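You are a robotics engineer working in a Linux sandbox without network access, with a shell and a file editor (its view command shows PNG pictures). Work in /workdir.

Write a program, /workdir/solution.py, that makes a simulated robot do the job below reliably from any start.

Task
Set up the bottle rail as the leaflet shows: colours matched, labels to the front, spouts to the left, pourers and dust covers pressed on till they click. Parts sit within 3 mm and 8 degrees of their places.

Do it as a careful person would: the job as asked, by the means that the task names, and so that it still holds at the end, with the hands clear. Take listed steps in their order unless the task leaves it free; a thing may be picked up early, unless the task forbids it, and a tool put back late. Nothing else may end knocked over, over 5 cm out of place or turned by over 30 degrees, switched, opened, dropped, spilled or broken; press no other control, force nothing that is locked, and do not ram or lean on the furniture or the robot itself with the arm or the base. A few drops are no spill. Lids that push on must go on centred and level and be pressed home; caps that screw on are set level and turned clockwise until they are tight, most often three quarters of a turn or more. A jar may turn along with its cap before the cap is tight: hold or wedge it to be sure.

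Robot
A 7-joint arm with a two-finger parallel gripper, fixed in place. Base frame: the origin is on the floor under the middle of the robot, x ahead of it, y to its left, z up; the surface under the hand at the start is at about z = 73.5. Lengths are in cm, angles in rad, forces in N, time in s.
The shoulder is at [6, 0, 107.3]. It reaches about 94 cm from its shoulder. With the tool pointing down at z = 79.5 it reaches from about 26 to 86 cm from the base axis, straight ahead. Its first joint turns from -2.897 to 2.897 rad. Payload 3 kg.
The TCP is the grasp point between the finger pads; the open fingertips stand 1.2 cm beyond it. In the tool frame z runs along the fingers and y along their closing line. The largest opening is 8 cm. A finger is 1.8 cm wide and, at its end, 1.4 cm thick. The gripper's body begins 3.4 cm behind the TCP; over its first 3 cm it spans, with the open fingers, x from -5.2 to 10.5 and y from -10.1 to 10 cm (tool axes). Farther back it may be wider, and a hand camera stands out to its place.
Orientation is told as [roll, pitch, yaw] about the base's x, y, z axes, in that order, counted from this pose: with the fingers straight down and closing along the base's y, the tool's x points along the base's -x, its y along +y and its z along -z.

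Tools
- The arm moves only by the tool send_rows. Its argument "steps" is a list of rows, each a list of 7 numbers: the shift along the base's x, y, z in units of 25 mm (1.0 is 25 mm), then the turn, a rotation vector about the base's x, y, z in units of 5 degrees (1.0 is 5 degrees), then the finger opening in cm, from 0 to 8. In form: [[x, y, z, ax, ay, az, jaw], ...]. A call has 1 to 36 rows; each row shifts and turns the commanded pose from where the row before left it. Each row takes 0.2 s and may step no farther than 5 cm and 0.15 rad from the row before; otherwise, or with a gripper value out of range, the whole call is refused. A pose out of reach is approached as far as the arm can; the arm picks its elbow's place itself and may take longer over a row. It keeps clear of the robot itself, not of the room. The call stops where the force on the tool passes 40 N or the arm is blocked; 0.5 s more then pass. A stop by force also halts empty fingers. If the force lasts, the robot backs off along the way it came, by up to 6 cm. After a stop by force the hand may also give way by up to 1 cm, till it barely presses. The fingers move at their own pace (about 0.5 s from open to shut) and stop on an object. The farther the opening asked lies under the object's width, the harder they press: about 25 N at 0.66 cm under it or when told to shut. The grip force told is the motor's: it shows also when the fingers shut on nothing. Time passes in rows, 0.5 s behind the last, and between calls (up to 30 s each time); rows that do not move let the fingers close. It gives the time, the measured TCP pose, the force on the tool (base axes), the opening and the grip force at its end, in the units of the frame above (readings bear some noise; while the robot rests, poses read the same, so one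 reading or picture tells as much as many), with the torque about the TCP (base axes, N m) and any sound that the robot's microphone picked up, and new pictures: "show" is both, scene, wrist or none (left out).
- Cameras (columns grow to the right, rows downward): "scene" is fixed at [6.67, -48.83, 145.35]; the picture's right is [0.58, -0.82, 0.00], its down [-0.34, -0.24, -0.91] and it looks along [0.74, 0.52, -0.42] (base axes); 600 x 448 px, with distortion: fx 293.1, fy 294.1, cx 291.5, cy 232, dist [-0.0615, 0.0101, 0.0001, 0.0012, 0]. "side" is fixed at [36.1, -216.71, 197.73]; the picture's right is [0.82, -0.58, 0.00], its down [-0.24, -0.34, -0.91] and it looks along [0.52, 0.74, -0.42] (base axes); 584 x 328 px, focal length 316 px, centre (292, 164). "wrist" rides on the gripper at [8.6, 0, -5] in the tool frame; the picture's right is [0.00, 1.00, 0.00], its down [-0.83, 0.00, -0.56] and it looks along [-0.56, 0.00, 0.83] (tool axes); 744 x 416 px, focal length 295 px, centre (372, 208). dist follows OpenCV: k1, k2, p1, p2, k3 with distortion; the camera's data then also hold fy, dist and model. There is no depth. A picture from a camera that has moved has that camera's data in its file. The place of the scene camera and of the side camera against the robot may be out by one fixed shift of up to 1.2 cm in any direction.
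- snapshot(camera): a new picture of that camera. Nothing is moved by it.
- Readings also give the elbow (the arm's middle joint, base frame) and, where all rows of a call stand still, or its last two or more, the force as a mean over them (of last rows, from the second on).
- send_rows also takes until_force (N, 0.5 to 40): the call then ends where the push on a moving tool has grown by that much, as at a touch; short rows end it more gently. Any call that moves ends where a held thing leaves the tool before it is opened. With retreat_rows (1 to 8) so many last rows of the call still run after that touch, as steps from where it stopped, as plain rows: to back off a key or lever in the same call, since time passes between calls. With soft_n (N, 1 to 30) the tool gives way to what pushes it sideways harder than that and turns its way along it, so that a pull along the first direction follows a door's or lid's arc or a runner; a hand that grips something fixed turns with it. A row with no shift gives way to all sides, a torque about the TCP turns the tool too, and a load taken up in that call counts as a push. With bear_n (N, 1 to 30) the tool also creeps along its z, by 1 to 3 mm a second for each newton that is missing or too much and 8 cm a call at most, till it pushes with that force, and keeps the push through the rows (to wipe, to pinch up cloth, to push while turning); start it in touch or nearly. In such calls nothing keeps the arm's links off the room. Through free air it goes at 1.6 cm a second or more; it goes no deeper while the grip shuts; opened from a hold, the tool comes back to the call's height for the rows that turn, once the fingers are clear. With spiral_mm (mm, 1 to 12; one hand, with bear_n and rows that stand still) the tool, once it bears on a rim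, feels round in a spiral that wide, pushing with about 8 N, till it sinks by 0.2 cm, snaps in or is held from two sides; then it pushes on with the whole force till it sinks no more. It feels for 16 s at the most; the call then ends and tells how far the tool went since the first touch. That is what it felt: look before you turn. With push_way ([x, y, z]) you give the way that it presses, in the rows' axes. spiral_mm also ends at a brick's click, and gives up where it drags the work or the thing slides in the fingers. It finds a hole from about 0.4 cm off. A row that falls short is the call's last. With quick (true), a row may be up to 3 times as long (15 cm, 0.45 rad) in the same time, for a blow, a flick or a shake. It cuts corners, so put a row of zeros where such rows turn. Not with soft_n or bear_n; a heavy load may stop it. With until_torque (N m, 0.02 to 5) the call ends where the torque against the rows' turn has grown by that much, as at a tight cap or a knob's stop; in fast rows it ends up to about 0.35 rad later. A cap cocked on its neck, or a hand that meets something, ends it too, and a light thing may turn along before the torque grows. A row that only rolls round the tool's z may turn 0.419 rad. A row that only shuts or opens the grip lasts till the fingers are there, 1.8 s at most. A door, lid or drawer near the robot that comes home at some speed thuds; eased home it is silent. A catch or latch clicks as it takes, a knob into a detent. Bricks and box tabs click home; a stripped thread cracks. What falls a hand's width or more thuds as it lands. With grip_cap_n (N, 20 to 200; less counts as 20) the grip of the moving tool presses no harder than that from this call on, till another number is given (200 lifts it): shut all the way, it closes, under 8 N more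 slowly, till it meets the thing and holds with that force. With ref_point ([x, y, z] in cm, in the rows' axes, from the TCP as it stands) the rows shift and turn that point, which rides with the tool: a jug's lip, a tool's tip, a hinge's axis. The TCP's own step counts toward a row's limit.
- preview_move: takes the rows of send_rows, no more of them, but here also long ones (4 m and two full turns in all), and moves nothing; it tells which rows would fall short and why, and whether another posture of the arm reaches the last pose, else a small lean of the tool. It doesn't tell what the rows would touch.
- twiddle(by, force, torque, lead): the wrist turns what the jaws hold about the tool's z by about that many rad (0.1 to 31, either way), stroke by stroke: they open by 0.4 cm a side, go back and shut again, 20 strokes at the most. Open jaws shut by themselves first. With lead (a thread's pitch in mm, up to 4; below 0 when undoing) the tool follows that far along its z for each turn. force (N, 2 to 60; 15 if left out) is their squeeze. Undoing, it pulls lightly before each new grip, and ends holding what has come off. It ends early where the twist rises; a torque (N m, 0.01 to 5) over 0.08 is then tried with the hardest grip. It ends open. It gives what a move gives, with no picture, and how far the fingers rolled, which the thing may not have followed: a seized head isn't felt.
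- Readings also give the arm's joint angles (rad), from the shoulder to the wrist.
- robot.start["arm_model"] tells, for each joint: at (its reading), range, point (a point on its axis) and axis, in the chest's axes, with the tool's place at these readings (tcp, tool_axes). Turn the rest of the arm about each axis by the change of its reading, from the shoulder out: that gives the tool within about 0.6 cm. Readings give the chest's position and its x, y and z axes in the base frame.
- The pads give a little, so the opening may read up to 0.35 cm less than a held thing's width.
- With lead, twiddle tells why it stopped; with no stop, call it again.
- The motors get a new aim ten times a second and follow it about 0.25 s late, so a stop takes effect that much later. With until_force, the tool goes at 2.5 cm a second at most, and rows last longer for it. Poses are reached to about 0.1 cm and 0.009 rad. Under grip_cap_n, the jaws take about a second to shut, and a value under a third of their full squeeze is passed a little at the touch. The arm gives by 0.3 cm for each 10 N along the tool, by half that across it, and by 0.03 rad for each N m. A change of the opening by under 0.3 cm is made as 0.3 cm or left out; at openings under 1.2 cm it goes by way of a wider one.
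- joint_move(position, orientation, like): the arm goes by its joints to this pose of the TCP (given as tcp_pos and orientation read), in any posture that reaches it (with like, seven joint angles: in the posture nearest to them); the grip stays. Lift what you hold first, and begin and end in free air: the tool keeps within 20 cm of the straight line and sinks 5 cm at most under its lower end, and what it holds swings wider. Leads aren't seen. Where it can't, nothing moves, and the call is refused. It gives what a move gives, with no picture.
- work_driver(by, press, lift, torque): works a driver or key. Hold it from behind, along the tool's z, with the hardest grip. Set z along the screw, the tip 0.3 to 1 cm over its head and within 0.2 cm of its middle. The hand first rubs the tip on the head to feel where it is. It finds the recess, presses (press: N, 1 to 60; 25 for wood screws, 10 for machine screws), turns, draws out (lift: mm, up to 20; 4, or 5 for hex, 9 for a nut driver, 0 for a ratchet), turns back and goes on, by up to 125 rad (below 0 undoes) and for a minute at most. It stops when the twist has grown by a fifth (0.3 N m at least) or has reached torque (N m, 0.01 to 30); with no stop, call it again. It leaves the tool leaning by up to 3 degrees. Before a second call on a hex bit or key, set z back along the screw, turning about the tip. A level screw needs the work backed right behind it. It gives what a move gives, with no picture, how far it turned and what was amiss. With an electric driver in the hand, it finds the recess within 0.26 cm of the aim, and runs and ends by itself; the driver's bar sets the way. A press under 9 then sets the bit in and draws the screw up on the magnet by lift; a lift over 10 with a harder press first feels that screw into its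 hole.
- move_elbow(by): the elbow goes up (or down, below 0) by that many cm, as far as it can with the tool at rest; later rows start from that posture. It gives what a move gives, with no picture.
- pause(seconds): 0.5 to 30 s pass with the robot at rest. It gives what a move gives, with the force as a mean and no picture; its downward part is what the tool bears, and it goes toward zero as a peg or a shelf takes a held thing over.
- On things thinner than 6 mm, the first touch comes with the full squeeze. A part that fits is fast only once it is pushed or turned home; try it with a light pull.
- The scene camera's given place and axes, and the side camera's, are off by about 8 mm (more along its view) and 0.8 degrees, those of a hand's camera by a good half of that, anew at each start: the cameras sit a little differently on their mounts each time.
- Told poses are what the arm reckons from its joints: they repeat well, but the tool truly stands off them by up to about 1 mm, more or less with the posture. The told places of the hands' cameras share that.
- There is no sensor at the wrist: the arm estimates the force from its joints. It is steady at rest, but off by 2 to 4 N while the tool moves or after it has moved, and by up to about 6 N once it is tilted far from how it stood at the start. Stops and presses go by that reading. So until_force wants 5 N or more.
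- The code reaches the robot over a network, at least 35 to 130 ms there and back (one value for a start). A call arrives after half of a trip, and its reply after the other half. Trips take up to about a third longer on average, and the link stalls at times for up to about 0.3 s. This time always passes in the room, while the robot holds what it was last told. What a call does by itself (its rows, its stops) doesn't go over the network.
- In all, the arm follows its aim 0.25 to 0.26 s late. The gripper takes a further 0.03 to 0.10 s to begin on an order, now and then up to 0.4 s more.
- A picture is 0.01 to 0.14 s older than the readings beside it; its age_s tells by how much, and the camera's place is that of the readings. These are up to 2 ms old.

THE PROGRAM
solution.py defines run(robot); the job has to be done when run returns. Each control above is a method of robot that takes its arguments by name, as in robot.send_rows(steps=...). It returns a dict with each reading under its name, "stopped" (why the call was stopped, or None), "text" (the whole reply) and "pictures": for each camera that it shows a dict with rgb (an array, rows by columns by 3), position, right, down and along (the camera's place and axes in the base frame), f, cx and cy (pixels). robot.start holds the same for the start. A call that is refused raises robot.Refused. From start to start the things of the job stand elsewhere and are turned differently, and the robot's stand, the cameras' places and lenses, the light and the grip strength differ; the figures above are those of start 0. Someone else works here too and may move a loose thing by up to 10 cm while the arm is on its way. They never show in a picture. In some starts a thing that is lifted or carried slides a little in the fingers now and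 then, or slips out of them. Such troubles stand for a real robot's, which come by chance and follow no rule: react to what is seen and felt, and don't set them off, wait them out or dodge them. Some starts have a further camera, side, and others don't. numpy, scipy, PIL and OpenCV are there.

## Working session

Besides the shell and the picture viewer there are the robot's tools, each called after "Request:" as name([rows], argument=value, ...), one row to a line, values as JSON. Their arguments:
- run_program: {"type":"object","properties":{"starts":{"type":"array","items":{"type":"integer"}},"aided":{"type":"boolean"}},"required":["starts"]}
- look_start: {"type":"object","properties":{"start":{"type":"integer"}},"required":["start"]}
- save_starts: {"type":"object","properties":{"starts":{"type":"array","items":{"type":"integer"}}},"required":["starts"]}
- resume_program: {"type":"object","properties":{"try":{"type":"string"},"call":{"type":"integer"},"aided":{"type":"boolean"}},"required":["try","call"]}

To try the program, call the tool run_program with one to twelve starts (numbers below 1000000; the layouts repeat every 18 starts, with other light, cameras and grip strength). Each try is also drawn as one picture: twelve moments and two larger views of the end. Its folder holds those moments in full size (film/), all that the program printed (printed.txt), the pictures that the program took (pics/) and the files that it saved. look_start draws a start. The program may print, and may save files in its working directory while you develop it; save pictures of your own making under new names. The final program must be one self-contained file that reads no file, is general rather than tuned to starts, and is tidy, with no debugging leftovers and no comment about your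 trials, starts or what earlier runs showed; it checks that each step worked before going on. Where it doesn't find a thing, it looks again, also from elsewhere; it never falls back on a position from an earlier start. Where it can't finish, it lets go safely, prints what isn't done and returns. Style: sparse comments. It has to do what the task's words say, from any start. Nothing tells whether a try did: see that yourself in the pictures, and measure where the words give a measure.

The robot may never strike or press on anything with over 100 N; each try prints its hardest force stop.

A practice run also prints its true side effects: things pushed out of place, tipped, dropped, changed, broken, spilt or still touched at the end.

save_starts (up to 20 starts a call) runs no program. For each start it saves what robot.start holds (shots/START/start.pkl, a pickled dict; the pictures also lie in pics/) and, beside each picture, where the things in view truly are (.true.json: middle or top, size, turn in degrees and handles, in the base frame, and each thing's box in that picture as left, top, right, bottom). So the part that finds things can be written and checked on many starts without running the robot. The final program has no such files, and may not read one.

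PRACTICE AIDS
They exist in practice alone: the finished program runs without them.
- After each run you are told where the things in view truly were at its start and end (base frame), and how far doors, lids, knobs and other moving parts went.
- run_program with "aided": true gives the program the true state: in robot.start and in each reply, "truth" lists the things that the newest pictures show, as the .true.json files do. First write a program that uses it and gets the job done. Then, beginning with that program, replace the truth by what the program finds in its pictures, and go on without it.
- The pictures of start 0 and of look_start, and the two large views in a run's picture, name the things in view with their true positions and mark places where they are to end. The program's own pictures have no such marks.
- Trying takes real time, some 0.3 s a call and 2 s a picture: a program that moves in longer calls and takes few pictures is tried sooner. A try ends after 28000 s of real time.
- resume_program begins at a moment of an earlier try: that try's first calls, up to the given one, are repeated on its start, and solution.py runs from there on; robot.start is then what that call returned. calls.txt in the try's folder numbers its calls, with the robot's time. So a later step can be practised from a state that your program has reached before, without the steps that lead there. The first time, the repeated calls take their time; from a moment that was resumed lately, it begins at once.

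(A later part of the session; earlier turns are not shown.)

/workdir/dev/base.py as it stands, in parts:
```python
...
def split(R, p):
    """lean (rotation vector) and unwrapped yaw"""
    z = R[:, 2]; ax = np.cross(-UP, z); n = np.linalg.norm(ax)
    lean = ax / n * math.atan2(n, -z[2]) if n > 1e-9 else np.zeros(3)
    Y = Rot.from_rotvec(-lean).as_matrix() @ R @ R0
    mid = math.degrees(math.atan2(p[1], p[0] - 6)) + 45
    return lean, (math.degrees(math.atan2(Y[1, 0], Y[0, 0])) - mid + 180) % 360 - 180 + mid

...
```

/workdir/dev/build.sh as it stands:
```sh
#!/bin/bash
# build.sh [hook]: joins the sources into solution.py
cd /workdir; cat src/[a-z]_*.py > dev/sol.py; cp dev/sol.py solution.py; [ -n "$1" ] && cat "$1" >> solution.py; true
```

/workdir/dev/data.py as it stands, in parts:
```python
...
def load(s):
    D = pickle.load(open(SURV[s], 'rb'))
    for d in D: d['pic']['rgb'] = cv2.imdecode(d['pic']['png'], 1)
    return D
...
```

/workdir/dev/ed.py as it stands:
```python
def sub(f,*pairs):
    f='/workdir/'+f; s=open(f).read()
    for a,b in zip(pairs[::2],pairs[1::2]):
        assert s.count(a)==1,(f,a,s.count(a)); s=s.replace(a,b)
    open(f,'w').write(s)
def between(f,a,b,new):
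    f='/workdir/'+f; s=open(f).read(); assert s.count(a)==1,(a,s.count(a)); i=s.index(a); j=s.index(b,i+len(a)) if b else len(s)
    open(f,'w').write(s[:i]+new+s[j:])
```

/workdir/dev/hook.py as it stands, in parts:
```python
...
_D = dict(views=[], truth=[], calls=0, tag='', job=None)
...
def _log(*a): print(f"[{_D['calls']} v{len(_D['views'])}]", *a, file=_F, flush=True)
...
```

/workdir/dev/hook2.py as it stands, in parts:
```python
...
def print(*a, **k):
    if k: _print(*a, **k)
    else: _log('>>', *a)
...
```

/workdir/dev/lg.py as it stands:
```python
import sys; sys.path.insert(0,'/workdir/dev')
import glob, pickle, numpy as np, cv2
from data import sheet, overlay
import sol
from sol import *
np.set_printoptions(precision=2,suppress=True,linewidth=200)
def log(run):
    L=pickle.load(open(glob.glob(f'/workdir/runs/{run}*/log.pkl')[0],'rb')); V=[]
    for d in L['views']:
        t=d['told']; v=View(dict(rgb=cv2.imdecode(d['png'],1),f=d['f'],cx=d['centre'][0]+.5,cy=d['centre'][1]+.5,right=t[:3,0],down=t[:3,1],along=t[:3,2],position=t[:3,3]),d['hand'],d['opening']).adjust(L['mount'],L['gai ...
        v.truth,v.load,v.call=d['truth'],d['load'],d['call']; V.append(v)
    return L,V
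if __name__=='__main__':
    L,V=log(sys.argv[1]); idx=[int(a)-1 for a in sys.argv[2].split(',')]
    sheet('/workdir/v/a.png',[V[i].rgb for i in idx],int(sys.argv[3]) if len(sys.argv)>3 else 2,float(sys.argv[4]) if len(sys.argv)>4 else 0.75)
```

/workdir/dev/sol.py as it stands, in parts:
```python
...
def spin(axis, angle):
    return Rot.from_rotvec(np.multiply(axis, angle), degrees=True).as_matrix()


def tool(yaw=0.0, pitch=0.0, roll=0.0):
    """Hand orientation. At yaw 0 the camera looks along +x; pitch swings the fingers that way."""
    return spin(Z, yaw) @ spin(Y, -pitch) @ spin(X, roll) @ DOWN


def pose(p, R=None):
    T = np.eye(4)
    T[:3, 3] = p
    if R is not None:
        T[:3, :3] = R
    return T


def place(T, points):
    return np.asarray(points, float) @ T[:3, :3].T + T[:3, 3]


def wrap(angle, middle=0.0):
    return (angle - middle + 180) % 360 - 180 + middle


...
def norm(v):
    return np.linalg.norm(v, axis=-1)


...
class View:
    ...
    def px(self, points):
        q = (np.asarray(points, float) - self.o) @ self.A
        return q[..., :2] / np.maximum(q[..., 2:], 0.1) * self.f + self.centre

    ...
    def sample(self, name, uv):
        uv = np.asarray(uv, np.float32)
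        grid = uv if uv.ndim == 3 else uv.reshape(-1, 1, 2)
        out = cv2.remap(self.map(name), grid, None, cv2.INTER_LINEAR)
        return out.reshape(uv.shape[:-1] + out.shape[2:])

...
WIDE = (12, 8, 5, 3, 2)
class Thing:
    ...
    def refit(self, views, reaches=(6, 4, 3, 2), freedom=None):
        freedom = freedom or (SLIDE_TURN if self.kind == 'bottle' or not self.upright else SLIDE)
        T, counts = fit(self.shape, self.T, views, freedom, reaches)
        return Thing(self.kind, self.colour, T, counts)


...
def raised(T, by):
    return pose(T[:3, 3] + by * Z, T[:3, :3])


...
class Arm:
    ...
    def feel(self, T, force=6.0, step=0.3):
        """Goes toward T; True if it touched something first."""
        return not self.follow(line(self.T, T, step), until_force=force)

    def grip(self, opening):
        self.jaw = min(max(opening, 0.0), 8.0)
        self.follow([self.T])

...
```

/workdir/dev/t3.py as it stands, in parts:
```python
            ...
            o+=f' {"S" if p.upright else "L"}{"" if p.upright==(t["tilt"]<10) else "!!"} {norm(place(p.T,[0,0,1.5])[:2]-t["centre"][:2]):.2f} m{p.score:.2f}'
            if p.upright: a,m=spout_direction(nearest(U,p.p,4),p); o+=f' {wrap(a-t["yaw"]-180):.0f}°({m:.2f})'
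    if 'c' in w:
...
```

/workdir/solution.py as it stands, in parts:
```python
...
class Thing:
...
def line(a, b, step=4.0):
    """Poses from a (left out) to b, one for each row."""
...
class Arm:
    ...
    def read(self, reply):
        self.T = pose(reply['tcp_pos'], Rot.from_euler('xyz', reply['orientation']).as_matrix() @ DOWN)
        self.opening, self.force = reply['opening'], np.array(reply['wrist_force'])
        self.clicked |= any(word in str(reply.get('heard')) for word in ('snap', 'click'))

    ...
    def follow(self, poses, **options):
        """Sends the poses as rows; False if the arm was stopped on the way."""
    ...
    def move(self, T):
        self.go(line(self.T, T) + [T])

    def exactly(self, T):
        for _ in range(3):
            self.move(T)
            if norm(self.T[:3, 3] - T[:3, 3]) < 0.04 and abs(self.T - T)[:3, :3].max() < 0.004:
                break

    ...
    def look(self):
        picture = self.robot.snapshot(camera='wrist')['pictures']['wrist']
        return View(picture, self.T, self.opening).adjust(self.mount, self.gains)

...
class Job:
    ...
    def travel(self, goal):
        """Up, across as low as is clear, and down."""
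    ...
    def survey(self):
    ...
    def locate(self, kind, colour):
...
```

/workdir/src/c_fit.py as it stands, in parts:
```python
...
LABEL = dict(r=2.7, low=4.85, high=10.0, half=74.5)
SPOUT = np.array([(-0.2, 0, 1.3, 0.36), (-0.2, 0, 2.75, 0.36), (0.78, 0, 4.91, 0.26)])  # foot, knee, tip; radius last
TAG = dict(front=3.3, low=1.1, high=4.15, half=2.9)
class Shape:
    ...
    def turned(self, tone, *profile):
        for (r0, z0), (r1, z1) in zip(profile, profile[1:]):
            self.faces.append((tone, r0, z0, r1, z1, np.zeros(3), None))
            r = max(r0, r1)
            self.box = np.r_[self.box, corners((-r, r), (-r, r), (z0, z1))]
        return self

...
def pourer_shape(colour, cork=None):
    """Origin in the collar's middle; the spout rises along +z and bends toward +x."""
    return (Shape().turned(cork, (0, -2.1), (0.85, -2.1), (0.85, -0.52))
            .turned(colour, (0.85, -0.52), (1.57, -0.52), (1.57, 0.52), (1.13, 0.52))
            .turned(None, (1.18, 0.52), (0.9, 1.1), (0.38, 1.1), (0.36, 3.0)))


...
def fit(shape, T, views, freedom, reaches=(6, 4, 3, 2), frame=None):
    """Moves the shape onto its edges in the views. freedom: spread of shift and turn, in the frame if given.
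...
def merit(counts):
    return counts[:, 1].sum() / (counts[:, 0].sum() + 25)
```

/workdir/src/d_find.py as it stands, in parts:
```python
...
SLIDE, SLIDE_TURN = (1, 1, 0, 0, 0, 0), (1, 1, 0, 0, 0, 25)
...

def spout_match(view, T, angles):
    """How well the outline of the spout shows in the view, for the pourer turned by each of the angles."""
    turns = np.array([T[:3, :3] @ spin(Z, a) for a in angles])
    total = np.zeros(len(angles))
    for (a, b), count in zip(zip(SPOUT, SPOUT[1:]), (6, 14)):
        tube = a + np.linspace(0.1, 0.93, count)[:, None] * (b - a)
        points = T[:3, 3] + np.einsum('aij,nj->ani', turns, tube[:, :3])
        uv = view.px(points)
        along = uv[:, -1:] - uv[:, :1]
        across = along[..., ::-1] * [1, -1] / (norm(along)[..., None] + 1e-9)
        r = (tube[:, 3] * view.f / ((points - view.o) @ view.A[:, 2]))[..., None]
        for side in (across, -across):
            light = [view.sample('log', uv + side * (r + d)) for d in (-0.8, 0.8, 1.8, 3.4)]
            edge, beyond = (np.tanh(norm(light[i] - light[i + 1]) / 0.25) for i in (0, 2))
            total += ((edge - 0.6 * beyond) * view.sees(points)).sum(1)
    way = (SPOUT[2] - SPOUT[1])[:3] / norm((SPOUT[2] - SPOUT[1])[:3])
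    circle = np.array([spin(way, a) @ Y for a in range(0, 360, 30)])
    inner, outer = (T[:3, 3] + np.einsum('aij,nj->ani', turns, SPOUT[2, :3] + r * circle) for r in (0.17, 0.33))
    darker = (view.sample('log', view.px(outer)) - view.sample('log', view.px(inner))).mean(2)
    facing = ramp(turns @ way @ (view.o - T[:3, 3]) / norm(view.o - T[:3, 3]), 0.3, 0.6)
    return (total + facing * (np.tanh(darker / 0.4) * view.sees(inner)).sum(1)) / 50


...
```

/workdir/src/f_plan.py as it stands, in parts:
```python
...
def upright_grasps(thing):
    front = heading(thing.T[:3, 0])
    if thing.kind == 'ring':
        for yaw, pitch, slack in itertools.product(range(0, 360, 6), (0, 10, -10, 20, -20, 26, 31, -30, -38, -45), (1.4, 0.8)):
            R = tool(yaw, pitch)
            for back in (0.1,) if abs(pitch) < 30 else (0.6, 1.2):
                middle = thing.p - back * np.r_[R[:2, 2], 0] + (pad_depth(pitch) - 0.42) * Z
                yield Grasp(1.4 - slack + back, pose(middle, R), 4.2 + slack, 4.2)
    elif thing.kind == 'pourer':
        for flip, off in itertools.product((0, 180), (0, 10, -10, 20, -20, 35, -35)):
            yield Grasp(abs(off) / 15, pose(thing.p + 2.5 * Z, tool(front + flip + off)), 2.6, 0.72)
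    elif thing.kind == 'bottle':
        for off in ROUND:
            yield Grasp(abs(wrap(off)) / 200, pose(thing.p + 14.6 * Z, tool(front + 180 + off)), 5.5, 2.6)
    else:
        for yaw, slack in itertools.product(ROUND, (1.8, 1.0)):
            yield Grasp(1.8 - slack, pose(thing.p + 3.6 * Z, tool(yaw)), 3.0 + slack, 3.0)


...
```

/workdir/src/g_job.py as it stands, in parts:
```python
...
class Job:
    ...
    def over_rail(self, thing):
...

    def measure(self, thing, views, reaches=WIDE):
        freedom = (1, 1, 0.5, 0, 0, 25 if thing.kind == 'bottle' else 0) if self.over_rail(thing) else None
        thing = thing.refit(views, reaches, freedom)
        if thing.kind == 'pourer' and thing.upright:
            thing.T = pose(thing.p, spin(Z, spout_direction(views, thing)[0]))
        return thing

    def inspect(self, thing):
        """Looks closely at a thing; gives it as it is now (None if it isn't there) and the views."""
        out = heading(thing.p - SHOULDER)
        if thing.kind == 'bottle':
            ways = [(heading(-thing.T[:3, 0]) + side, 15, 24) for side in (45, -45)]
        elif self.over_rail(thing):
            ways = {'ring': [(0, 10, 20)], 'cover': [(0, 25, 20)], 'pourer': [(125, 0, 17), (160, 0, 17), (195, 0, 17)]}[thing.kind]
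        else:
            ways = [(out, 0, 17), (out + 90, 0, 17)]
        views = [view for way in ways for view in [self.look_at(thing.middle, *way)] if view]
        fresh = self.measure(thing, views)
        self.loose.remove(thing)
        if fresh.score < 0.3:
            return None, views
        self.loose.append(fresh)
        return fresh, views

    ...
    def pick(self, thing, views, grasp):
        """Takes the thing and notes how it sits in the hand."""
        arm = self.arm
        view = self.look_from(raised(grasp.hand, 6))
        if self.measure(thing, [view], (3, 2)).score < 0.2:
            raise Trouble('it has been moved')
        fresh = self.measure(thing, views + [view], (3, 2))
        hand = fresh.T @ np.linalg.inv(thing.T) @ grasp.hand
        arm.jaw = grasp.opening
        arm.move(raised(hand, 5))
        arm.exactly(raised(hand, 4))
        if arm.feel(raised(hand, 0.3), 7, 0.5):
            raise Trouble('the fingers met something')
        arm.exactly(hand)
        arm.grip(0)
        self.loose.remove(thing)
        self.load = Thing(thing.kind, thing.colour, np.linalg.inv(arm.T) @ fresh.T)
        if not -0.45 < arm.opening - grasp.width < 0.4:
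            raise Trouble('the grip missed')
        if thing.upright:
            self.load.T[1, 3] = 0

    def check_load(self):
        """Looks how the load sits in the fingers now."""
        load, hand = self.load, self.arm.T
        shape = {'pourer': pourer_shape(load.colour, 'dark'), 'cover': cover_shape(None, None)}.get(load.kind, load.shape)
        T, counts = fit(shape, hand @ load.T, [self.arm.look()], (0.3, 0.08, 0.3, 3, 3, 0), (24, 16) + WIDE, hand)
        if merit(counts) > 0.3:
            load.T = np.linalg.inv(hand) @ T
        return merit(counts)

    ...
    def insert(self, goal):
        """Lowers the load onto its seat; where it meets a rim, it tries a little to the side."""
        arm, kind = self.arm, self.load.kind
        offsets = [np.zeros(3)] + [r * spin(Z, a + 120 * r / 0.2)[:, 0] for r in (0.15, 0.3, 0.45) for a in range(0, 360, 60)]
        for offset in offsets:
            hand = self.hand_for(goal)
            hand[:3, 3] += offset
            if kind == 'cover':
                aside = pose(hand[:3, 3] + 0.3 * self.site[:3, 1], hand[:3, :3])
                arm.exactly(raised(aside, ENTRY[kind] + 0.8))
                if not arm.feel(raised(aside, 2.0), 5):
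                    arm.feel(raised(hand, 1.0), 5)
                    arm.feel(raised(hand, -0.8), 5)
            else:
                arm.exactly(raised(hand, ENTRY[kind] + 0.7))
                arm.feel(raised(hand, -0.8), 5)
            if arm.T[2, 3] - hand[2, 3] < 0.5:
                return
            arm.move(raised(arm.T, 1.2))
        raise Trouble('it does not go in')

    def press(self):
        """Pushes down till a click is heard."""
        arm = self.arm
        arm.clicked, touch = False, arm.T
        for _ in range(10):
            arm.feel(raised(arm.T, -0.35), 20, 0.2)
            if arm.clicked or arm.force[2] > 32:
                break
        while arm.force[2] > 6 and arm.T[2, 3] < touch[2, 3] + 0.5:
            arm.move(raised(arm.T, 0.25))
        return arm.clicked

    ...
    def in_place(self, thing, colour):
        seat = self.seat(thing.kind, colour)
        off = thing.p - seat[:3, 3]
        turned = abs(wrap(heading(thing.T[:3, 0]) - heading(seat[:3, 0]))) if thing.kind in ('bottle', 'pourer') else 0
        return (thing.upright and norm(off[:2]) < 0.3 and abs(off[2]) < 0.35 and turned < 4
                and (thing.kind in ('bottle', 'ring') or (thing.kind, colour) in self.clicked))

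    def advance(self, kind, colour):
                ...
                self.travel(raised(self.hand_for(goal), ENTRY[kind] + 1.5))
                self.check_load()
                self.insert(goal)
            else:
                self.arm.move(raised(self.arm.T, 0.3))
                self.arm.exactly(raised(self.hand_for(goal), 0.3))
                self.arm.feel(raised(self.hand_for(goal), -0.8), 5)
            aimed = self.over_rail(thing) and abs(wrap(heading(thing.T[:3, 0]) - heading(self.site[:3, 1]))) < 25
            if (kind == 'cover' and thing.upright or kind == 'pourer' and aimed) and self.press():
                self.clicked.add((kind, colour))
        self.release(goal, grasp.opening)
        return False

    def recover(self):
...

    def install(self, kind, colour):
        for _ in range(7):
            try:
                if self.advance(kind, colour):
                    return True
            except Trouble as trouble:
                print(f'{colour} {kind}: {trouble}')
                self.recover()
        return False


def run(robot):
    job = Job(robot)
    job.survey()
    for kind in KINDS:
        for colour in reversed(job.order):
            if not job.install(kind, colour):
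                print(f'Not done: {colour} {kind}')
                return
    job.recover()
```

View /workdir/v/a.png

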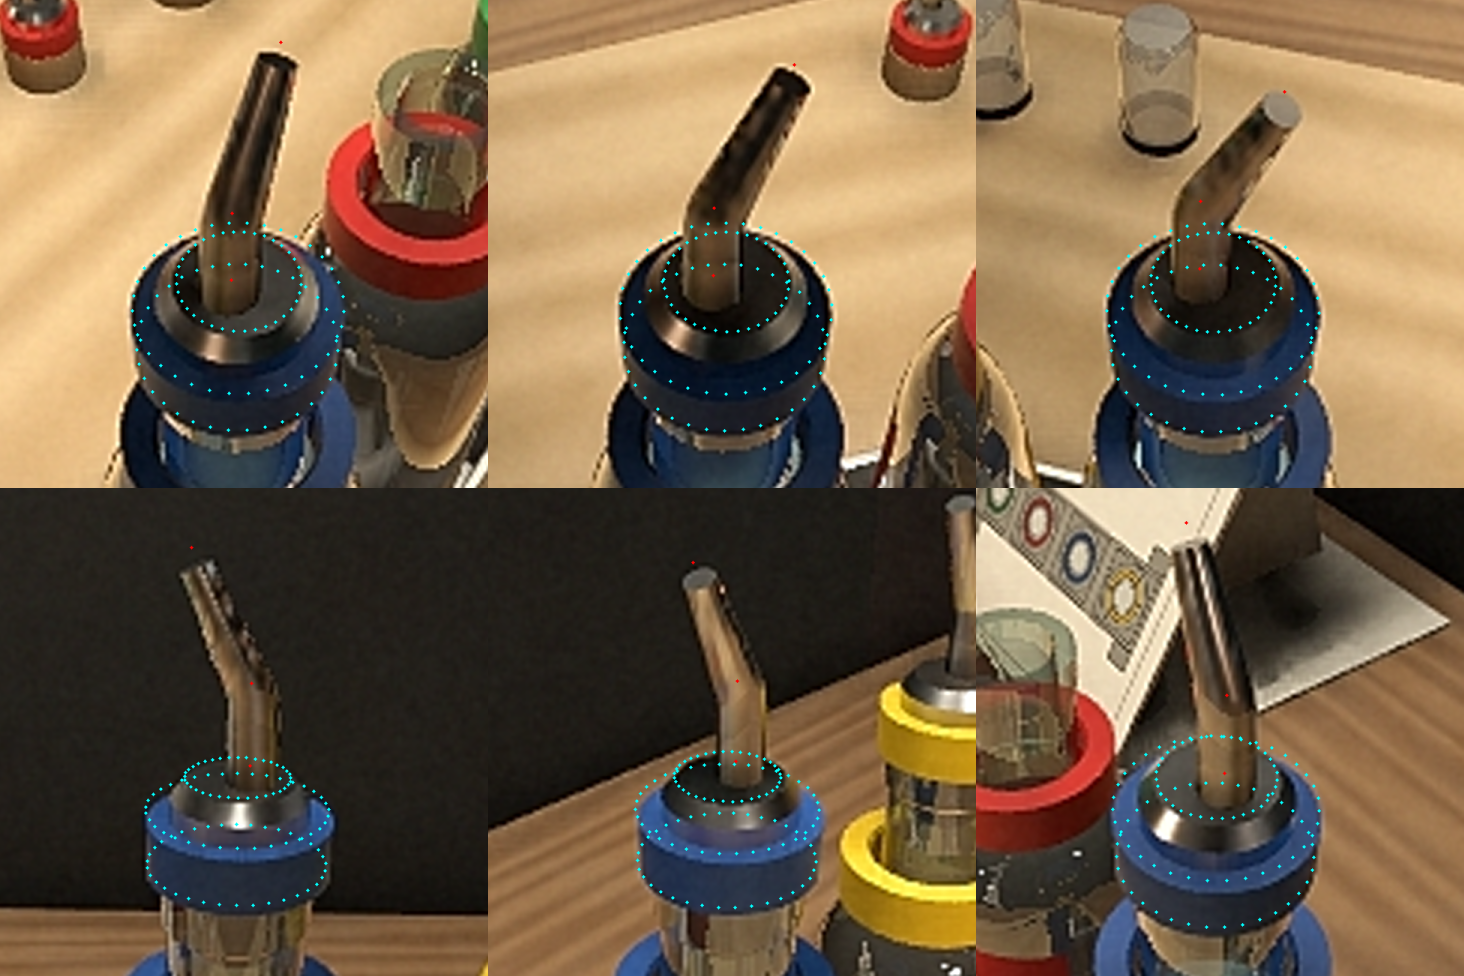

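```bash
cd /workdir/dev; python3 - <<'E'
from ed import *
sub('src/c_fit.py',"(0.85, -0.52), (1.57, -0.52), (1.57, 0.52), (1.13, 0.52))","(0.85, -0.52), (1.57, -0.52), (1.57, 0.48), (1.15, 0.48))",
".turned(None, (1.18, 0.52), (0.9, 1.1), (0.38, 1.1), (0.36, 3.0)))",".turned(None, (1.15, 0.48), (1.15, 0.8), (0.9, 1.1), (0.38, 1.1), (0.36, 2.6)))")
between('src/d_find.py','def spout_match',None,'''def spout_match(view, p, angles):
    """How well the outline of an upright pourer's spout shows in the view, for each way that it might bend."""
    turns = Rot.from_rotvec(np.outer(angles, Z), degrees=True).as_matrix()
    points = p + np.einsum('aij,nj->ani', turns, SPOUT[:, :3])
    uv, r = view.px(points), (SPOUT[:, 3] * view.f / ((points - view.o) @ view.A[:, 2]))[..., None]
    edges, normals, lengths = [], [], []
    for i, count in enumerate((5, 14)):
        t, step = np.linspace(0.1, 0.95, count)[:, None], uv[:, i + 1, None] - uv[:, i, None]
        along = step / (norm(step)[..., None] + 1e-9)
        across = along[..., ::-1] * [1, -1]
        for side in (across, -across):
            edges.append(uv[:, i, None] + t * step + side * (r[:, i, None] * (1 - t) + r[:, i + 1, None] * t))
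            normals.append(side + 0 * t)
            lengths.append(norm(step) / count + 0 * t[:, 0])
    tube, sight = points[:, 2] - points[:, 1], points[:, 2] - view.o
    flat = (abs((tube * sight).sum(1)) / norm(tube) / norm(sight))[:, None, None]
    a = np.radians([-50, -25, 0, 25, 50])[:, None]
    edges.append(uv[:, 2:] + r[:, 2:] * (flat * np.cos(a) * along + np.sin(a) * across))
    normal = np.cos(a) * along + flat * np.sin(a) * across
    normals.append(normal / norm(normal)[..., None])
    lengths.append(0.6 * r[:, 2] + 0 * a[:, 0])
    edges, normals, lengths = (np.concatenate(parts, 1) for parts in (edges, normals, lengths))
    best = -np.inf
    for shift in itertools.product(np.arange(-1.5, 1.6, 0.5), (-1.5, 0, 1.5)):
        light = [view.sample('log', edges + shift + normals * d) for d in (-1.0, 1.0, 2.0, 4.0)]
        edge, beyond = (np.tanh(norm(light[i] - light[i + 1]) / 0.25) for i in (0, 2))
        match = ((edge - 0.7 * beyond - 0.15) * lengths * view.sample('open', edges)).sum(1) / 100
        best = np.maximum(best, match - 0.015 * norm(shift) ** 2)
    return best


def spout_direction(views, p):
    """Which way the spout of an upright pourer bends, and by how much that beats other ways."""
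    angles = np.arange(0, 360, 2.0)
    score = sum(spout_match(view, p, angles) for view in views)
    off = wrap(angles - angles[score.argmax()])
    weight = np.maximum(score - 0.9 * score.max(), 0) * (abs(off) < 20) + 1e-9
    return angles[score.argmax()] + weight @ off / weight.sum(), score.max() - score[abs(off) > 25].max()


''')
sub('src/g_job.py','spout_direction(views, thing)','spout_direction(views, thing.p)')
sub('dev/t3.py','p.p,4),p)','p.p,4),p.p)')
E
./build.sh; cat > sp4.py <<'E'
from lg import *
def groups(runs):
    G=[]
    for run in runs:
        L,V=log(run); cur={}
        for i,v in enumerate(V):
            if v.load: cur.pop(v.load[1],None); continue
            for t in v.truth:
                if 'pourer' in t['name'] and t['tilt']<5:
                    p=np.array(t['centre'])-1.5*Z; c=t['name'].split()[0]
                    if norm(v.o-p)<23 and norm(v.px(p)-v.centre)<45 and not any('cover' in u['name'] and u['centre'][2]>90 for u in v.truth):
                        if c not in cur or cur[c]['last']<i-1:
                            p[2]=L['site'][2,3]+(17.52 if p[2]>85 else 2.3); cur[c]=dict(run=run,c=c,p=p,yaw=t['yaw']+180,V=[],idx=[]); G.append(cur[c])
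                        cur[c]['V'].append(v); cur[c]['idx'].append(i+1); cur[c]['last']=i
    for g in G:
        T,cn=fit(pourer_shape(g['c']),pose(g['p']),g['V'][:3],SLIDE); g['q']=T[:3,3]; g['m']=merit(cn)
    return G
if __name__=='__main__':
    from scipy.optimize import minimize
    G=groups(['014_start2','014_start5','013_start7','013_start13']); print(len(G),sum(len(g['V']) for g in G))
    def f(x):
        sol.SPOUT[:]=[(x[0],0,1.3,x[4]),(x[0],0,x[1],x[4]),(x[2],0,x[3],x[5])]
        return -sum(spout_match(v,g['q'],np.array([g['yaw']]))[0] for g in G[:24] for v in g['V'][:9])
    for x0 in ((-.2,2.6,.78,4.7,.36,.26),):
        r=minimize(f,x0,method='Nelder-Mead',options=dict(initial_simplex=np.array(x0)+np.r_[np.zeros((1,6)),np.diag([.05,.15,.05,.1,.03,.03])],xatol=.004,fatol=.05)); print(r.x.round(3),r.fun)
    f(r.x)
    for g in G:
        a,m=spout_direction(g['V'][:3],g['q']); print(f"{g['run'][9:]}{g['c'][0]}{'R' if g['p'][2]>85 else ''}{len(g['V'])}: {wrap(a-g['yaw']):.0f}({m:.2f})",end='  ')
E
python3 sp4.py
```

```text
16 155
[-0.26  2.71  0.73  4.91  0.42  0.28] -65.03594979453523
2y3: 0(1.04)  2yR13: -3(1.02)  2b3: -0(1.49)  2bR13: -2(1.11)  2r3: 0(1.53)  2rR13: -1(1.16)  2g3: 0(1.42)  2gR13: -1(0.91)  5y3: -2(0.95)  5yR13: -0(0.77)  5b3: 1(1.32)  5bR30: -1(0.95)  7y3: 2(1.09)  7yR18: 1(0.79)  13y3: 1(1.27)  13yR18: 2(0.78)  
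```

```bash
cd /workdir/dev; python3 - <<'E'
from ed import *
sub('src/c_fit.py',"[(-0.2, 0, 1.3, 0.36), (-0.2, 0, 2.75, 0.36), (0.78, 0, 4.91, 0.26)]","[(-0.24, 0, 1.3, 0.4), (-0.24, 0, 2.71, 0.4), (0.74, 0, 4.9, 0.28)]")
sub('src/f_plan.py',"pose(thing.p + 2.5 * Z, tool(front + flip + off))","pose(place(thing.T, (-0.15, 0, 2.55)), tool(front + flip + off))")
between('src/g_job.py','    def measure(self','    def inspect','''    def measure(self, thing, views, reaches=WIDE):
        free = self.over_rail(thing) and thing.kind != 'pourer'
        thing = thing.refit(views, reaches, (1, 1, 0.5, 0, 0, 25 * (thing.kind == 'bottle')) if free else None)
        if thing.kind == 'pourer' and thing.upright and len(views) > 1:
            thing.T = pose(thing.p, spin(Z, spout_direction(views, thing.p)[0]))
        return thing

''')
sub('src/g_job.py',"""        if thing.upright:
            self.load.T[1, 3] = 0
""","","(0.3, 0.08, 0.3, 3, 3, 0)","(0.3, 0.08, 0.3, 3, 3, 3)",
"""                arm.feel(raised(hand, -0.8), 5)
            if arm.T[2, 3]""","""                arm.feel(raised(hand, 0.35 if kind == 'pourer' else -0.8), 5)
            if arm.T[2, 3]""","hand[2, 3] < 0.5:","hand[2, 3] < 0.6:",
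"arm.clicked, touch = False, arm.T","touch = arm.T",
"""        for _ in range(10):
            arm.feel(raised(arm.T, -0.35), 20, 0.2)
            if arm.clicked or arm.force[2] > 32:
                break
""","""        for _ in range(12):
            if arm.clicked or arm.force[2] > 31:
                break
            arm.feel(raised(arm.T, -0.35 if arm.force[2] < 22 else -0.2), 20, 0.2)
""","        arm.grip(0)\n","        arm.clicked = False\n        arm.grip(0)\n",
""" and self.press():
                self.clicked.add((kind, colour))
""",""":
                self.press()
            if self.arm.clicked:
                self.clicked.add((kind, colour))
""","abs(off[2]) < 0.35 and turned < 4","abs(off[2]) < 0.45 and turned < (4 if thing.kind == 'bottle' else 6)",
"""        for colour in reversed(job.order):
""","""        for colour in sorted(job.order, key=lambda c: job.rank(kind, c)):
""","    def install(self","""    def rank(self, kind, colour):
        \"\"\"Standing parts go before lying ones, and near ones before those that they hide.\"\"\"
        known = [t for t in self.loose if (t.kind, t.colour) == (kind, colour)]
        return (not known[0].upright, known[0].p[0]) if known else (True, math.inf)

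    def install(self""")
E
./build.sh dev/hook.py; cat > show.sh <<'E'
#!/bin/bash
# show.sh run [from-pattern] [lines]
sed -n "/${2:-site}/,\$p" /workdir/runs/$1*/log.txt | grep -v "picked\|== " | sed 's/tilt 0//; s/  */ /g; s/\[ /[/g; s/ \]/]/g; s/ pitch -0//g; s/inspect //' | cut -c1-${4:-170} | head -${3:-40}
E
chmod +x show.sh
```

```text
(no output)
```

Request:
run_program(starts=[0,9], aided=true)

```text
start 0: the program ran to its end; ended at 1062 s after 694 calls; force stops 0; side effects: none; picture: runs/015_start0/film.png
truly, at the start (base frame, cm): house gin bottle middle [69.0, -13.0, 82.6], turned -78.0 degrees; green neck ring middle [60.2, 44.5, 75.0], turned 33.0 degrees; house rum bottle middle [60.5, -8.0, 82.6], turned -110.0 degrees; red neck ring middle [71.6, 51.3, 75.0], turned -172.0 degrees; house vodka bottle middle [69.0, -3.0, 82.6], turned -65.0 degrees; blue neck ring middle [61.3, 23.4, 75.0], turned 58.0 degrees; house tequila bottle middle [60.5, -18.0, 82.6], turned -98.0 degrees; yellow neck ring middle [58.9, 54.6, 75.0], turned -110.0 degrees; green pourer middle [52.5, 47.0, 78.2], turned -50.0 degrees; dust cover middle [51.0, 8.0, 76.9], turned -90.0 degrees; red pourer middle [51.0, 32.0, 78.2], turned -150.0 degrees; dust cover middle [51.0, 1.0, 76.9], turned -90.0 degrees; blue pourer middle [52.0, 57.6, 76.0], turned -164.0 degrees; dust cover middle [49.7, -5.0, 75.9], turned 87.0 degrees; yellow pourer middle [52.5, 39.5, 78.2], turned -15.0 degrees; dust cover middle [51.0, -13.0, 76.9], turned -90.0 degrees
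truly, at the end (base frame, cm): house gin bottle middle [71.8, 29.5, 83.2], turned -91.0 degrees; green neck ring middle [71.8, 29.6, 88.3], turned -77.0 degrees; house rum bottle middle [71.7, 22.5, 83.2], turned -91.0 degrees; red neck ring middle [71.9, 22.5, 88.3], turned 168.0 degrees; house vodka bottle middle [71.8, 15.5, 83.2], turned -89.0 degrees; blue neck ring middle [71.9, 15.4, 88.3], turned 148.0 degrees; house tequila bottle middle [71.8, 8.6, 83.2], turned -89.0 degrees; yellow neck ring middle [71.8, 8.6, 88.3], turned 180.0 degrees; green pourer middle [71.8, 29.5, 93.5], turned -91.0 degrees; dust cover middle [71.8, 29.5, 95.0], turned -110.0 degrees; red pourer middle [71.7, 22.5, 93.5], turned -91.0 degrees; dust cover middle [71.7, 22.5, 95.0], turned -112.0 degrees; blue pourer middle [71.8, 15.5, 93.5], turned -91.0 degrees; dust cover middle [71.8, 8.6, 95.0], turned 178.0 degrees; yellow pourer middle [71.8, 8.6, 93.5], turned -90.0 degrees; dust cover middle [71.8, 15.5, 95.0], turned 0.0 degrees

start 9: the program ran to its end; ended at 1191 s after 725 calls; force stops 0; side effects: none; picture: runs/015_start9/film.png
truly, at the start (base frame, cm): house gin bottle middle [69.0, -13.0, 82.6], turned -78.0 degrees; green neck ring middle [66.0, 59.8, 75.0], turned 74.0 degrees; house rum bottle middle [60.5, -8.0, 82.6], turned -110.0 degrees; red neck ring middle [70.5, 49.8, 75.0], turned -67.0 degrees; house vodka bottle middle [69.0, -3.0, 82.6], turned -65.0 degrees; blue neck ring middle [73.0, 41.8, 75.0], turned 119.0 degrees; house tequila bottle middle [60.5, -18.0, 82.6], turned -98.0 degrees; yellow neck ring middle [62.7, 51.5, 75.0], turned 167.0 degrees; green pourer middle [52.5, 47.0, 78.2], turned -50.0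 degrees; dust cover middle [51.0, 8.0, 76.9], turned -90.0 degrees; red pourer middle [51.0, 32.0, 78.2], turned -150.0 degrees; dust cover middle [51.0, 1.0, 76.9], turned -90.0 degrees; blue pourer middle [53.7, 58.0, 76.0], turned 30.0 degrees; dust cover middle [51.0, -6.0, 76.9], turned -90.0 degrees; yellow pourer middle [55.8, 35.2, 76.0], turned -57.0 degrees; dust cover middle [51.0, -13.0, 76.9], turned -90.0 degrees
truly, at the end (base frame, cm): house gin bottle middle [72.0, 29.6, 83.2], turned -84.0 degrees; green neck ring middle [72.0, 29.5, 88.3], turned 61.0 degrees; house rum bottle middle [72.0, 22.5, 83.2], turned -90.0 degrees; red neck ring middle [71.9, 22.4, 88.3], turned 22.0 degrees; house vodka bottle middle [72.0, 15.7, 83.2], turned -91.0 degrees; blue neck ring middle [71.9, 15.6, 88.3], turned 128.0 degrees; house tequila bottle middle [71.8, 8.5, 83.2], turned -92.0 degrees; yellow neck ring middle [71.7, 8.5, 88.3], turned 145.0 degrees; green pourer middle [72.0, 29.6, 93.5], turned -90.0 degrees; dust cover middle [72.0, 29.6, 95.0], turned -119.0 degrees; red pourer middle [72.0, 22.5, 93.5], turned -88.0 degrees; dust cover middle [72.0, 22.5, 95.0], turned -90.0 degrees; blue pourer middle [72.0, 15.7, 93.5], turned -89.0 degrees; dust cover middle [72.0, 15.7, 95.0], turned -89.0 degrees; yellow pourer middle [71.8, 8.5, 93.5], turned -90.0 degrees; dust cover middle [71.8, 8.5, 95.0], turned 0.0 degrees
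```

```bash
cd /workdir; dev/show.sh 015_start0 "pourer green True" 60 | grep -v "^.*cover \[7\|press" | head -44; echo ------; grep "green bottle\|green pourer\|green ring\|>>\|!" runs/015_start9/log.txt | cut -c1-150; grep -A8 "inspect green pourer \[5" runs/015_start9/log.txt | cut -c1-200 | sed 's/  */ /g'
```

```text
[364 v86] yellow pourer [52.55 39.56 76.72] 167 m0.68 err [0.05 0.06 0.02] dyaw 2
[365 v86] plan [52.69 39.53 79.27] yaw 167 open 2.6 -> [71.8 8.4 94.49] yaw 90
[376 v88] load err [-0.02 0.04 0.03] dyaw 0 | moved [-0.03 0. -0.03] [-0.1 -0.2 -0.1] m0.51
[380 v88] insert 94.85(-0,-0,-0)
[388 v91] yellow pourer [71.72 8.57 91.94] 88 m0.41 err [-0.08 0.07 -0.16] dyaw -1
[389 v91] plan [71.72 8.42 94.49] yaw 88 open 2.6 -> [71.8 8.4 94.49] yaw 90
[418 v95] yellow pourer [71.88 8.61 91.94] 91 m0.48 err [-0.02 0.11 -0.06] dyaw 1
[422 v97] blue pourer [53.28 58.54 76.02] -165L m0.65 err [0.04 0.04 0.02] tilt 90
[422 v97] plan None
[423 v97] plan [53.41 58.06 78.35] yaw 105 pitch 12 open 2.2 -> [58.8 -0.42 78.35] yaw -91 pitch 12
[435 v98] ! send_rows stopped in row 16: the held thing left the tool; the commanded pose is now the measured one [] None [55.62, 34.16, 86.39] F [0.1, 1.6, -2.1] o 0.0
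[435 v98] >> blue pourer: the arm was stopped on its way
[455 v107] search pourer bp(57,40L|0.80)
[459 v109] blue pourer [57.3 39.74 76.02] 123L m0.69 err [-0.02 0.1 0.02] tilt 90
[459 v109] plan None
[460 v109] plan [58.14 38.44 76.37] yaw 123 open 3.4 -> [57.24 -0.89 76.37] yaw -1
[479 v112] blue pourer [58.87 -0.02 76.02] 1L m0.64 err [0.07 0.11 0.02] tilt 90
[480 v112] plan [59.11 -0.02 76.28] yaw 1 pitch -42 open 4.8 -> [71.56 15.55 92.18] yaw -0 pitch 48
[492 v114] load err [-0.18 0.04 -0.02] dyaw -101 | moved [0.11 0.01 -0.06] [-0.5 0.3 0.6] m0.42
[496 v114] insert 92.57(-0,2,-0)
[504 v117] blue pourer [71.9 15.58 91.94] 102 m0.40 err [0. 0.08 -0.16] dyaw 1
[505 v117] plan [71.93 15.43 94.49] yaw 102 open 2.6 -> [71.82 15.4 94.49] yaw 90
[534 v121] blue pourer [71.89 15.46 91.94] 89 m0.43 err [-0.01 0.06 -0.06] dyaw 0
[538 v123] cover [51.02 8.06 74.42] 0 m0.77 err [0.02 0.06 0.07] 
[539 v123] plan [51.02 8.06 78.02] yaw 30 open 4.8 -> [71.8 29.61 96.12] yaw 10
[552 v125] load err [0.02 0.07 0.04] | moved [0.01 0.01 0.01] [-0.8 -0. -0.] m0.67
[558 v125] insert 98.14(-2,2,-1) 97.11(-3,1,0) 96.22*(-3,1,0)
[571 v128] cover [51.02 1.07 74.42] 0 m0.69 err [0.02 0.07 0.07] 
[572 v128] plan [51.02 1.07 78.02] yaw 50 open 4.8 -> [71.81 22.6 96.12] yaw 30
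[585 v130] load err [0.03 0.02 -0.04] | moved [-0.03 0. -0.] [-0.1 -0.1 -0.] m0.64
[590 v130] insert 98.21(0,1,-1) 97.10(0,0,0) 96.26*(-0,1,1)
[607 v133] cover [51.01 -12.93 74.42] 0 m0.65 err [0.01 0.07 0.07] 
[608 v133] plan [51.01 -12.93 78.02] yaw -0 open 4.8 -> [71.82 15.55 96.12] yaw 90
[621 v135] load err [-0.02 0.03 0.06] | moved [0.01 -0.01 0.01] [0.8 -0.1 -0.] m0.64
[627 v135] insert 98.10(-1,1,0) 97.18(0,2,-0) 96.24*(2,1,-0)
[641 v138] cover [47.19 -4.8 75.94] 2L m0.38 err [0.03 0.3 0.04] tilt 90
[642 v138] plan [50.92 -4.66 76.2] yaw 2 pitch -42 open 4.6 -> [71.64 8.35 96.26] yaw 50 pitch 48
[655 v140] load err [-0.03 -0.06 -0.04] tilt 1 | moved [0.11 -0.01 0.08] [-0.1 -0.1 -0.1] m0.40
[661 v140] insert 98.44(-1,3,0) 97.26(-0,3,-2) 96.44*(-1,2,-0)
[666 v141] plan [71.71 8.62 96.2] yaw 30 open 4.8 -> [71.8 8.55 96.12] yaw 70
[694 v143] cpu 40
------
[122 v38] inspect green bottle [ 69.05 -13.16  74.41] -168 m0.84 err [ 0.05 -0.16  0.06] tilt 0 dyaw -0
[146 v42] inspect green bottle [71.86 29.46 74.94] -180 m0.83 err [ 0.06 -0.14 -0.01] tilt 0 dyaw 0
[174 v49] inspect green ring [66.03 59.65 75.01] 0 m0.92 err [ 0.03 -0.15  0.01] tilt 0
[194 v52] inspect green ring [71.82 29.48 88.35] -20 m0.53 err [ 0.02 -0.12  0.05] tilt 0
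[201 v55] >> red ring: it has been moved
[339 v89] inspect green pourer [52.59 46.9  76.71] 131 m0.57 err [ 0.09 -0.1   0.01] tilt 0 dyaw 1
[365 v94] inspect green pourer [71.82 29.57 91.93] 82 m0.42 err [ 0.02 -0.03 -0.17] tilt 0 dyaw -1
[390 v98] inspect green pourer [71.96 29.37 91.93] 88 m0.41 err [ 0.06 -0.03 -0.07] tilt 0 dyaw -2
[339 v89] inspect green pourer [52.59 46.9 76.71] 131 m0.57 err [ 0.09 -0.1 0.01] tilt 0 dyaw 1
[340 v89] plan [52.69 46.79 79.26] yaw 131 pitch -0 open 2.6 -> [71.86 29.31 94.48] yaw 90 pitch -0
[351 v90] picked 0.68 held [-0.14 0.04 2.54]
[353 v91] load err [-0.01 -0.19 -0.02] tilt 0 dyaw 1 | moved [ 0.07 -0.04 0.01] [ 1.7 0.5 -0.1] m0.60
[357 v91] insert 94.87(-0,-2,0)
[365 v94] inspect green pourer [71.82 29.57 91.93] 82 m0.42 err [ 0.02 -0.03 -0.17] tilt 0 dyaw -1
[366 v94] plan [71.8 29.42 94.48] yaw 82 pitch -0 open 2.6 -> [71.86 29.31 94.48] yaw 90 pitch -0
[377 v95] picked 0.68 held [-0.18 0.01 2.59]
[382 v95] press True 94.51*(-1,-2,-0)
```

```bash
cd /workdir; cat > dev/drift.py <<'E'
from lg import *
import re
for run in sys.argv[1:]:
    L,V=log(run); last={}; ev={}
    for l in open(glob.glob(f'/workdir/runs/{run}*/log.txt')[0]):
        m=re.match(r'\[(\d+) v(\d+)\]\s+(inspect \S+ \S+|insert|press|picked)',l)
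        if m: ev.setdefault(int(m[2]),[]).append(m[3].replace('inspect ',''))
    o=''; cur=''
    for i,v in enumerate(V):
        for t in v.truth:
            if 'bottle' in t['name'] and abs(t['centre'][2]-83.2)<.15:
                n=t['name'].split()[1][:3]; s=(round(t['centre'][0]-round(L['site'][0,3]-71.8)-71.8,1),round((t['centre'][1]-round(L['site'][1,3]-19)-8.5+3.5)%7-3.5,1),int(t['yaw']+90))
                if n in last and last[n]!=s and (abs(np.subtract(last[n],s))>[.11,.11,1.5]).any() or n not in last: o+=f"\n  v{i+1} {n} {s} after {cur}"; last[n]=s
        for e in ev.get(i+1,[]): cur=(cur.split()[0]+' '+cur.split()[1]+' '+e) if e in('insert','press','picked') else e.replace('[','')+' '
    print(run,o.replace('-0.0','0.0'))
E
cd dev; python3 drift.py 015_start9 015_start0 014_start2 014_start5; grep -A3 "v97\] *plan \[" ../runs/015_start0/log.txt | cut -c1-100; grep "press" ../runs/015_start9/log.txt | cut -c1-200
```

```text
[423 v97]   plan [53.41 58.06 78.35] yaw 105 pitch 12 open 2.2 -> [58.8  -0.42 78.35] yaw -91 pitch 
[434 v98]   picked 0.9 held [-0.04  0.03  2.45]
[435 v98]    ! send_rows stopped in row 16: the held thing left the tool; the commanded pose is now 
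[435 v98] >> blue pourer: the arm was stopped on its way
[327 v84]   press True 94.57*(-0,-1,-0) 94.57(-1,-1,5) 94.56(-2,-0,11) 94.55(-3,-1,16) 94.47(-4,-1,20)
[382 v95]   press True 94.51*(-1,-2,-0)
[484 v113]   press True 94.57*(-1,-1,2) 94.55(-2,-1,7) 94.54(-2,-1,14) 94.43(-3,-2,18)
[579 v131]   press True 94.52*(-2,0,2)
[618 v138]   press True 96.33(-1,-1,1) 96.30(-2,-2,6) 96.24(-2,-2,11) 96.19(-4,-2,17)
[652 v143]   press True 96.17(-2,-2,5) 96.15(-2,-2,12) 96.04(-6,-4,16)
[686 v148]   press True 96.18(-3,1,9) 96.15(-3,-0,14) 96.07(-4,0,18)
[719 v153]   press True 96.22(-3,-1,6) 96.21(-3,-2,12) 96.17(-4,-1,17) 96.11(-4,-1,21)Traceback (most recent call last):
  File "/workdir/dev/drift.py", line 14, in <module>
    for e in ev.get(i+1,[]): cur=(cur.split()[0]+' '+cur.split()[1]+' '+e) if e in('insert','press','picked') else e.replace('[','')+' '
                                                     ~~~~~~~~~~~^^^
IndexError: list index out of range
```

```bash
cd /workdir/dev; python3 - <<'E'
from ed import *
sub('dev/drift.py',"cur=(cur.split()[0]+' '+cur.split()[1]+' '+e) if e in('insert','press','picked') else e.replace('[','')+' '","cur=' '.join(cur.split()[:2]+[e]) if e in('insert','press','picked') else e.split('[')[0]+' .'")
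E
python3 drift.py 015_start9 015_start0 014_start2 014_start5 | tr '\n' ';' | sed 's/; */; /g'
```

```text
015_start9 ; v23 rum (0.1, 0.0, 0) after red bottle insert; v29 teq (0.0, 0.0, -3) after yellow bottle insert; v35 vod (0.1, 0.1, -1) after blue bottle insert; v41 gin (0.0, 0.1, 0) after green bottle insert; v96 gin (0.1, -0.1, 6) after green pourer press; v124 teq (0.2, 0.0, -3) after yellow pourer insert; v132 teq (0.0, -0.1, -2) after yellow pourer press; v139 gin (0.2, 0.1, 6) after cover . press; 015_start0 ; v23 teq (0.0, 0.0, 1) after yellow bottle insert; v29 rum (0.0, 0.0, 0) after red bottle insert; v35 vod (0.0, 0.0, 0) after blue bottle insert; v41 gin (0.0, 0.0, -1) after green bottle insert; 014_start2 ; v23 teq (0.1, 0.1, 2) after yellow bottle insert; v29 vod (0.0, 0.1, 0) after blue bottle insert; v35 rum (0.0, 0.0, -1) after red bottle insert; v41 gin (0.0, 0.0, 0) after green bottle insert; 014_start5 ; v23 teq (0.0, 0.2, 0) after yellow bottle insert; v29 vod (0.0, 0.2, 1) after blue bottle insert; v35 rum (-0.1, 0.1, 0) after red bottle insert; v41 gin (-0.1, 0.2, 1) after green bottle insert; 
```

```bash
cd /workdir/dev; cat > resume.py <<'E'
"""resume.py run call [bodyfile]: builds solution.py that goes on from that call"""
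import sys,pickle,glob,subprocess,base64
L=pickle.load(open(glob.glob(f'/workdir/runs/{sys.argv[1]}*/log.pkl')[0],'rb'))
if len(sys.argv)<3: print(list(L['states'])); sys.exit()
st=L['states'][int(sys.argv[2])]
subprocess.run(['/workdir/dev/build.sh','dev/hook.py'])
open('/workdir/solution.py','a').write(f'''
import base64
def _restore(s):
    d = pickle.loads(base64.b64decode({base64.b64encode(st)!r}))
    s.site, s.order, s.arm.mount, s.arm.gains, s.clicked, s.arm.jaw = d['site'], d['order'], d['mount'], d['gains'], d['clicked'], d['jaw']
    s.loose = [Thing(*t) for t in d['loose']]; s.seated = {{k: Thing(*t) for k, t in d['seated'].items()}}
Job.survey = _restore
_inst = Job.install
Job.install = lambda s, k, c: (k, c) in s.seated or _inst(s, k, c)
'''+(open(sys.argv[3]).read() if len(sys.argv)>3 else ''))
E
cat > x1.py <<'E'
def _run(robot):
    job = Job(robot); job.survey(); arm = job.arm
    thing, views = job.locate('pourer', 'blue')
    def tell(tag):
        arm.look(); t = [t for t in _D['truth'] if 'blue pourer' in t['name']]
        _log(tag, arm.T[:3, 3], 'o', arm.opening, 'F', arm.force, t and (t[0]['centre'], t[0]['yaw'], t[0]['tilt'], t[0]['foot_top_z']))
    R = tool(105, 12); at = lambda d: pose(thing.p - d * R[:, 2], R)
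    job.travel(raised(at(2.38), 5)); arm.grip(2.2); arm.exactly(raised(at(2.38), 2)); arm.exactly(at(2.6)); tell('2.6')
    for d in (2.4, 2.3, 2.2, 2.1, 2.0, 1.9, 1.8, 1.7):
        arm.move(at(d)); tell(str(d))
    arm.move(at(2.6)); tell('back')
    arm.exactly(at(2.2)); arm.grip(0); tell('shut')
    arm.move(raised(arm.T, 3)); tell('up')
    for i in range(4):
        arm.follow(line(arm.T, pose(arm.T[:3, 3] + (3, -12 if i % 2 == 0 else 12, 0), R), 3)); tell('moved')
E
python3 resume.py 015_start0; python3 resume.py 015_start0 418 x1.py
```

```text
[36, 63, 91, 118, 146, 171, 195, 220, 245, 301, 360, 418, 534, 567, 603, 637, 692]
```

Request:
resume_program(try="015_start0", call=418, aided=true)

```text
start 0: the program ran to its end; ended at 703 s after 46 calls; force stops 0; side effects: none; picture: runs/016_start0/film.png
truly, at the start (base frame, cm): house gin bottle middle [69.0, -13.0, 82.6], turned -78.0 degrees; green neck ring middle [60.2, 44.5, 75.0], turned 33.0 degrees; house rum bottle middle [60.5, -8.0, 82.6], turned -110.0 degrees; red neck ring middle [71.6, 51.3, 75.0], turned -172.0 degrees; house vodka bottle middle [69.0, -3.0, 82.6], turned -65.0 degrees; blue neck ring middle [61.3, 23.4, 75.0], turned 58.0 degrees; house tequila bottle middle [60.5, -18.0, 82.6], turned -98.0 degrees; yellow neck ring middle [58.9, 54.6, 75.0], turned -110.0 degrees; green pourer middle [52.5, 47.0, 78.2], turned -50.0 degrees; dust cover middle [51.0, 8.0, 76.9], turned -90.0 degrees; red pourer middle [51.0, 32.0, 78.2], turned -150.0 degrees; dust cover middle [51.0, 1.0, 76.9], turned -90.0 degrees; blue pourer middle [52.0, 57.6, 76.0], turned -164.0 degrees; dust cover middle [49.7, -5.0, 75.9], turned 87.0 degrees; yellow pourer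 middle [52.5, 39.5, 78.2], turned -15.0 degrees; dust cover middle [51.0, -13.0, 76.9], turned -90.0 degrees
truly, at the end (base frame, cm): house gin bottle middle [71.7, 29.5, 83.2], turned -91.0 degrees; green neck ring middle [71.7, 29.5, 88.3], turned -77.0 degrees; house rum bottle middle [71.8, 22.5, 83.2], turned -90.0 degrees; red neck ring middle [71.9, 22.5, 88.3], turned 168.0 degrees; house vodka bottle middle [71.8, 15.5, 83.2], turned -90.0 degrees; blue neck ring middle [71.9, 15.4, 88.3], turned 148.0 degrees; house tequila bottle middle [71.9, 8.5, 83.2], turned -89.0 degrees; yellow neck ring middle [71.9, 8.4, 88.3], turned 180.0 degrees; green pourer middle [71.7, 29.5, 93.5], turned -92.0 degrees; dust cover middle [51.0, 8.0, 76.9], turned -90.0 degrees; red pourer middle [71.8, 22.5, 93.5], turned -91.0 degrees; dust cover middle [51.0, 1.0, 76.9], turned -90.0 degrees; blue pourer middle [60.7, 48.2, 76.0], turned 102.0 degrees; dust cover middle [49.7, -5.0, 75.9], turned 87.0 degrees; yellow pourer middle [71.9, 8.5, 93.5], turned -90.0 degrees; dust cover middle [51.0, -13.0, 76.9], turned -90.0 degrees
```

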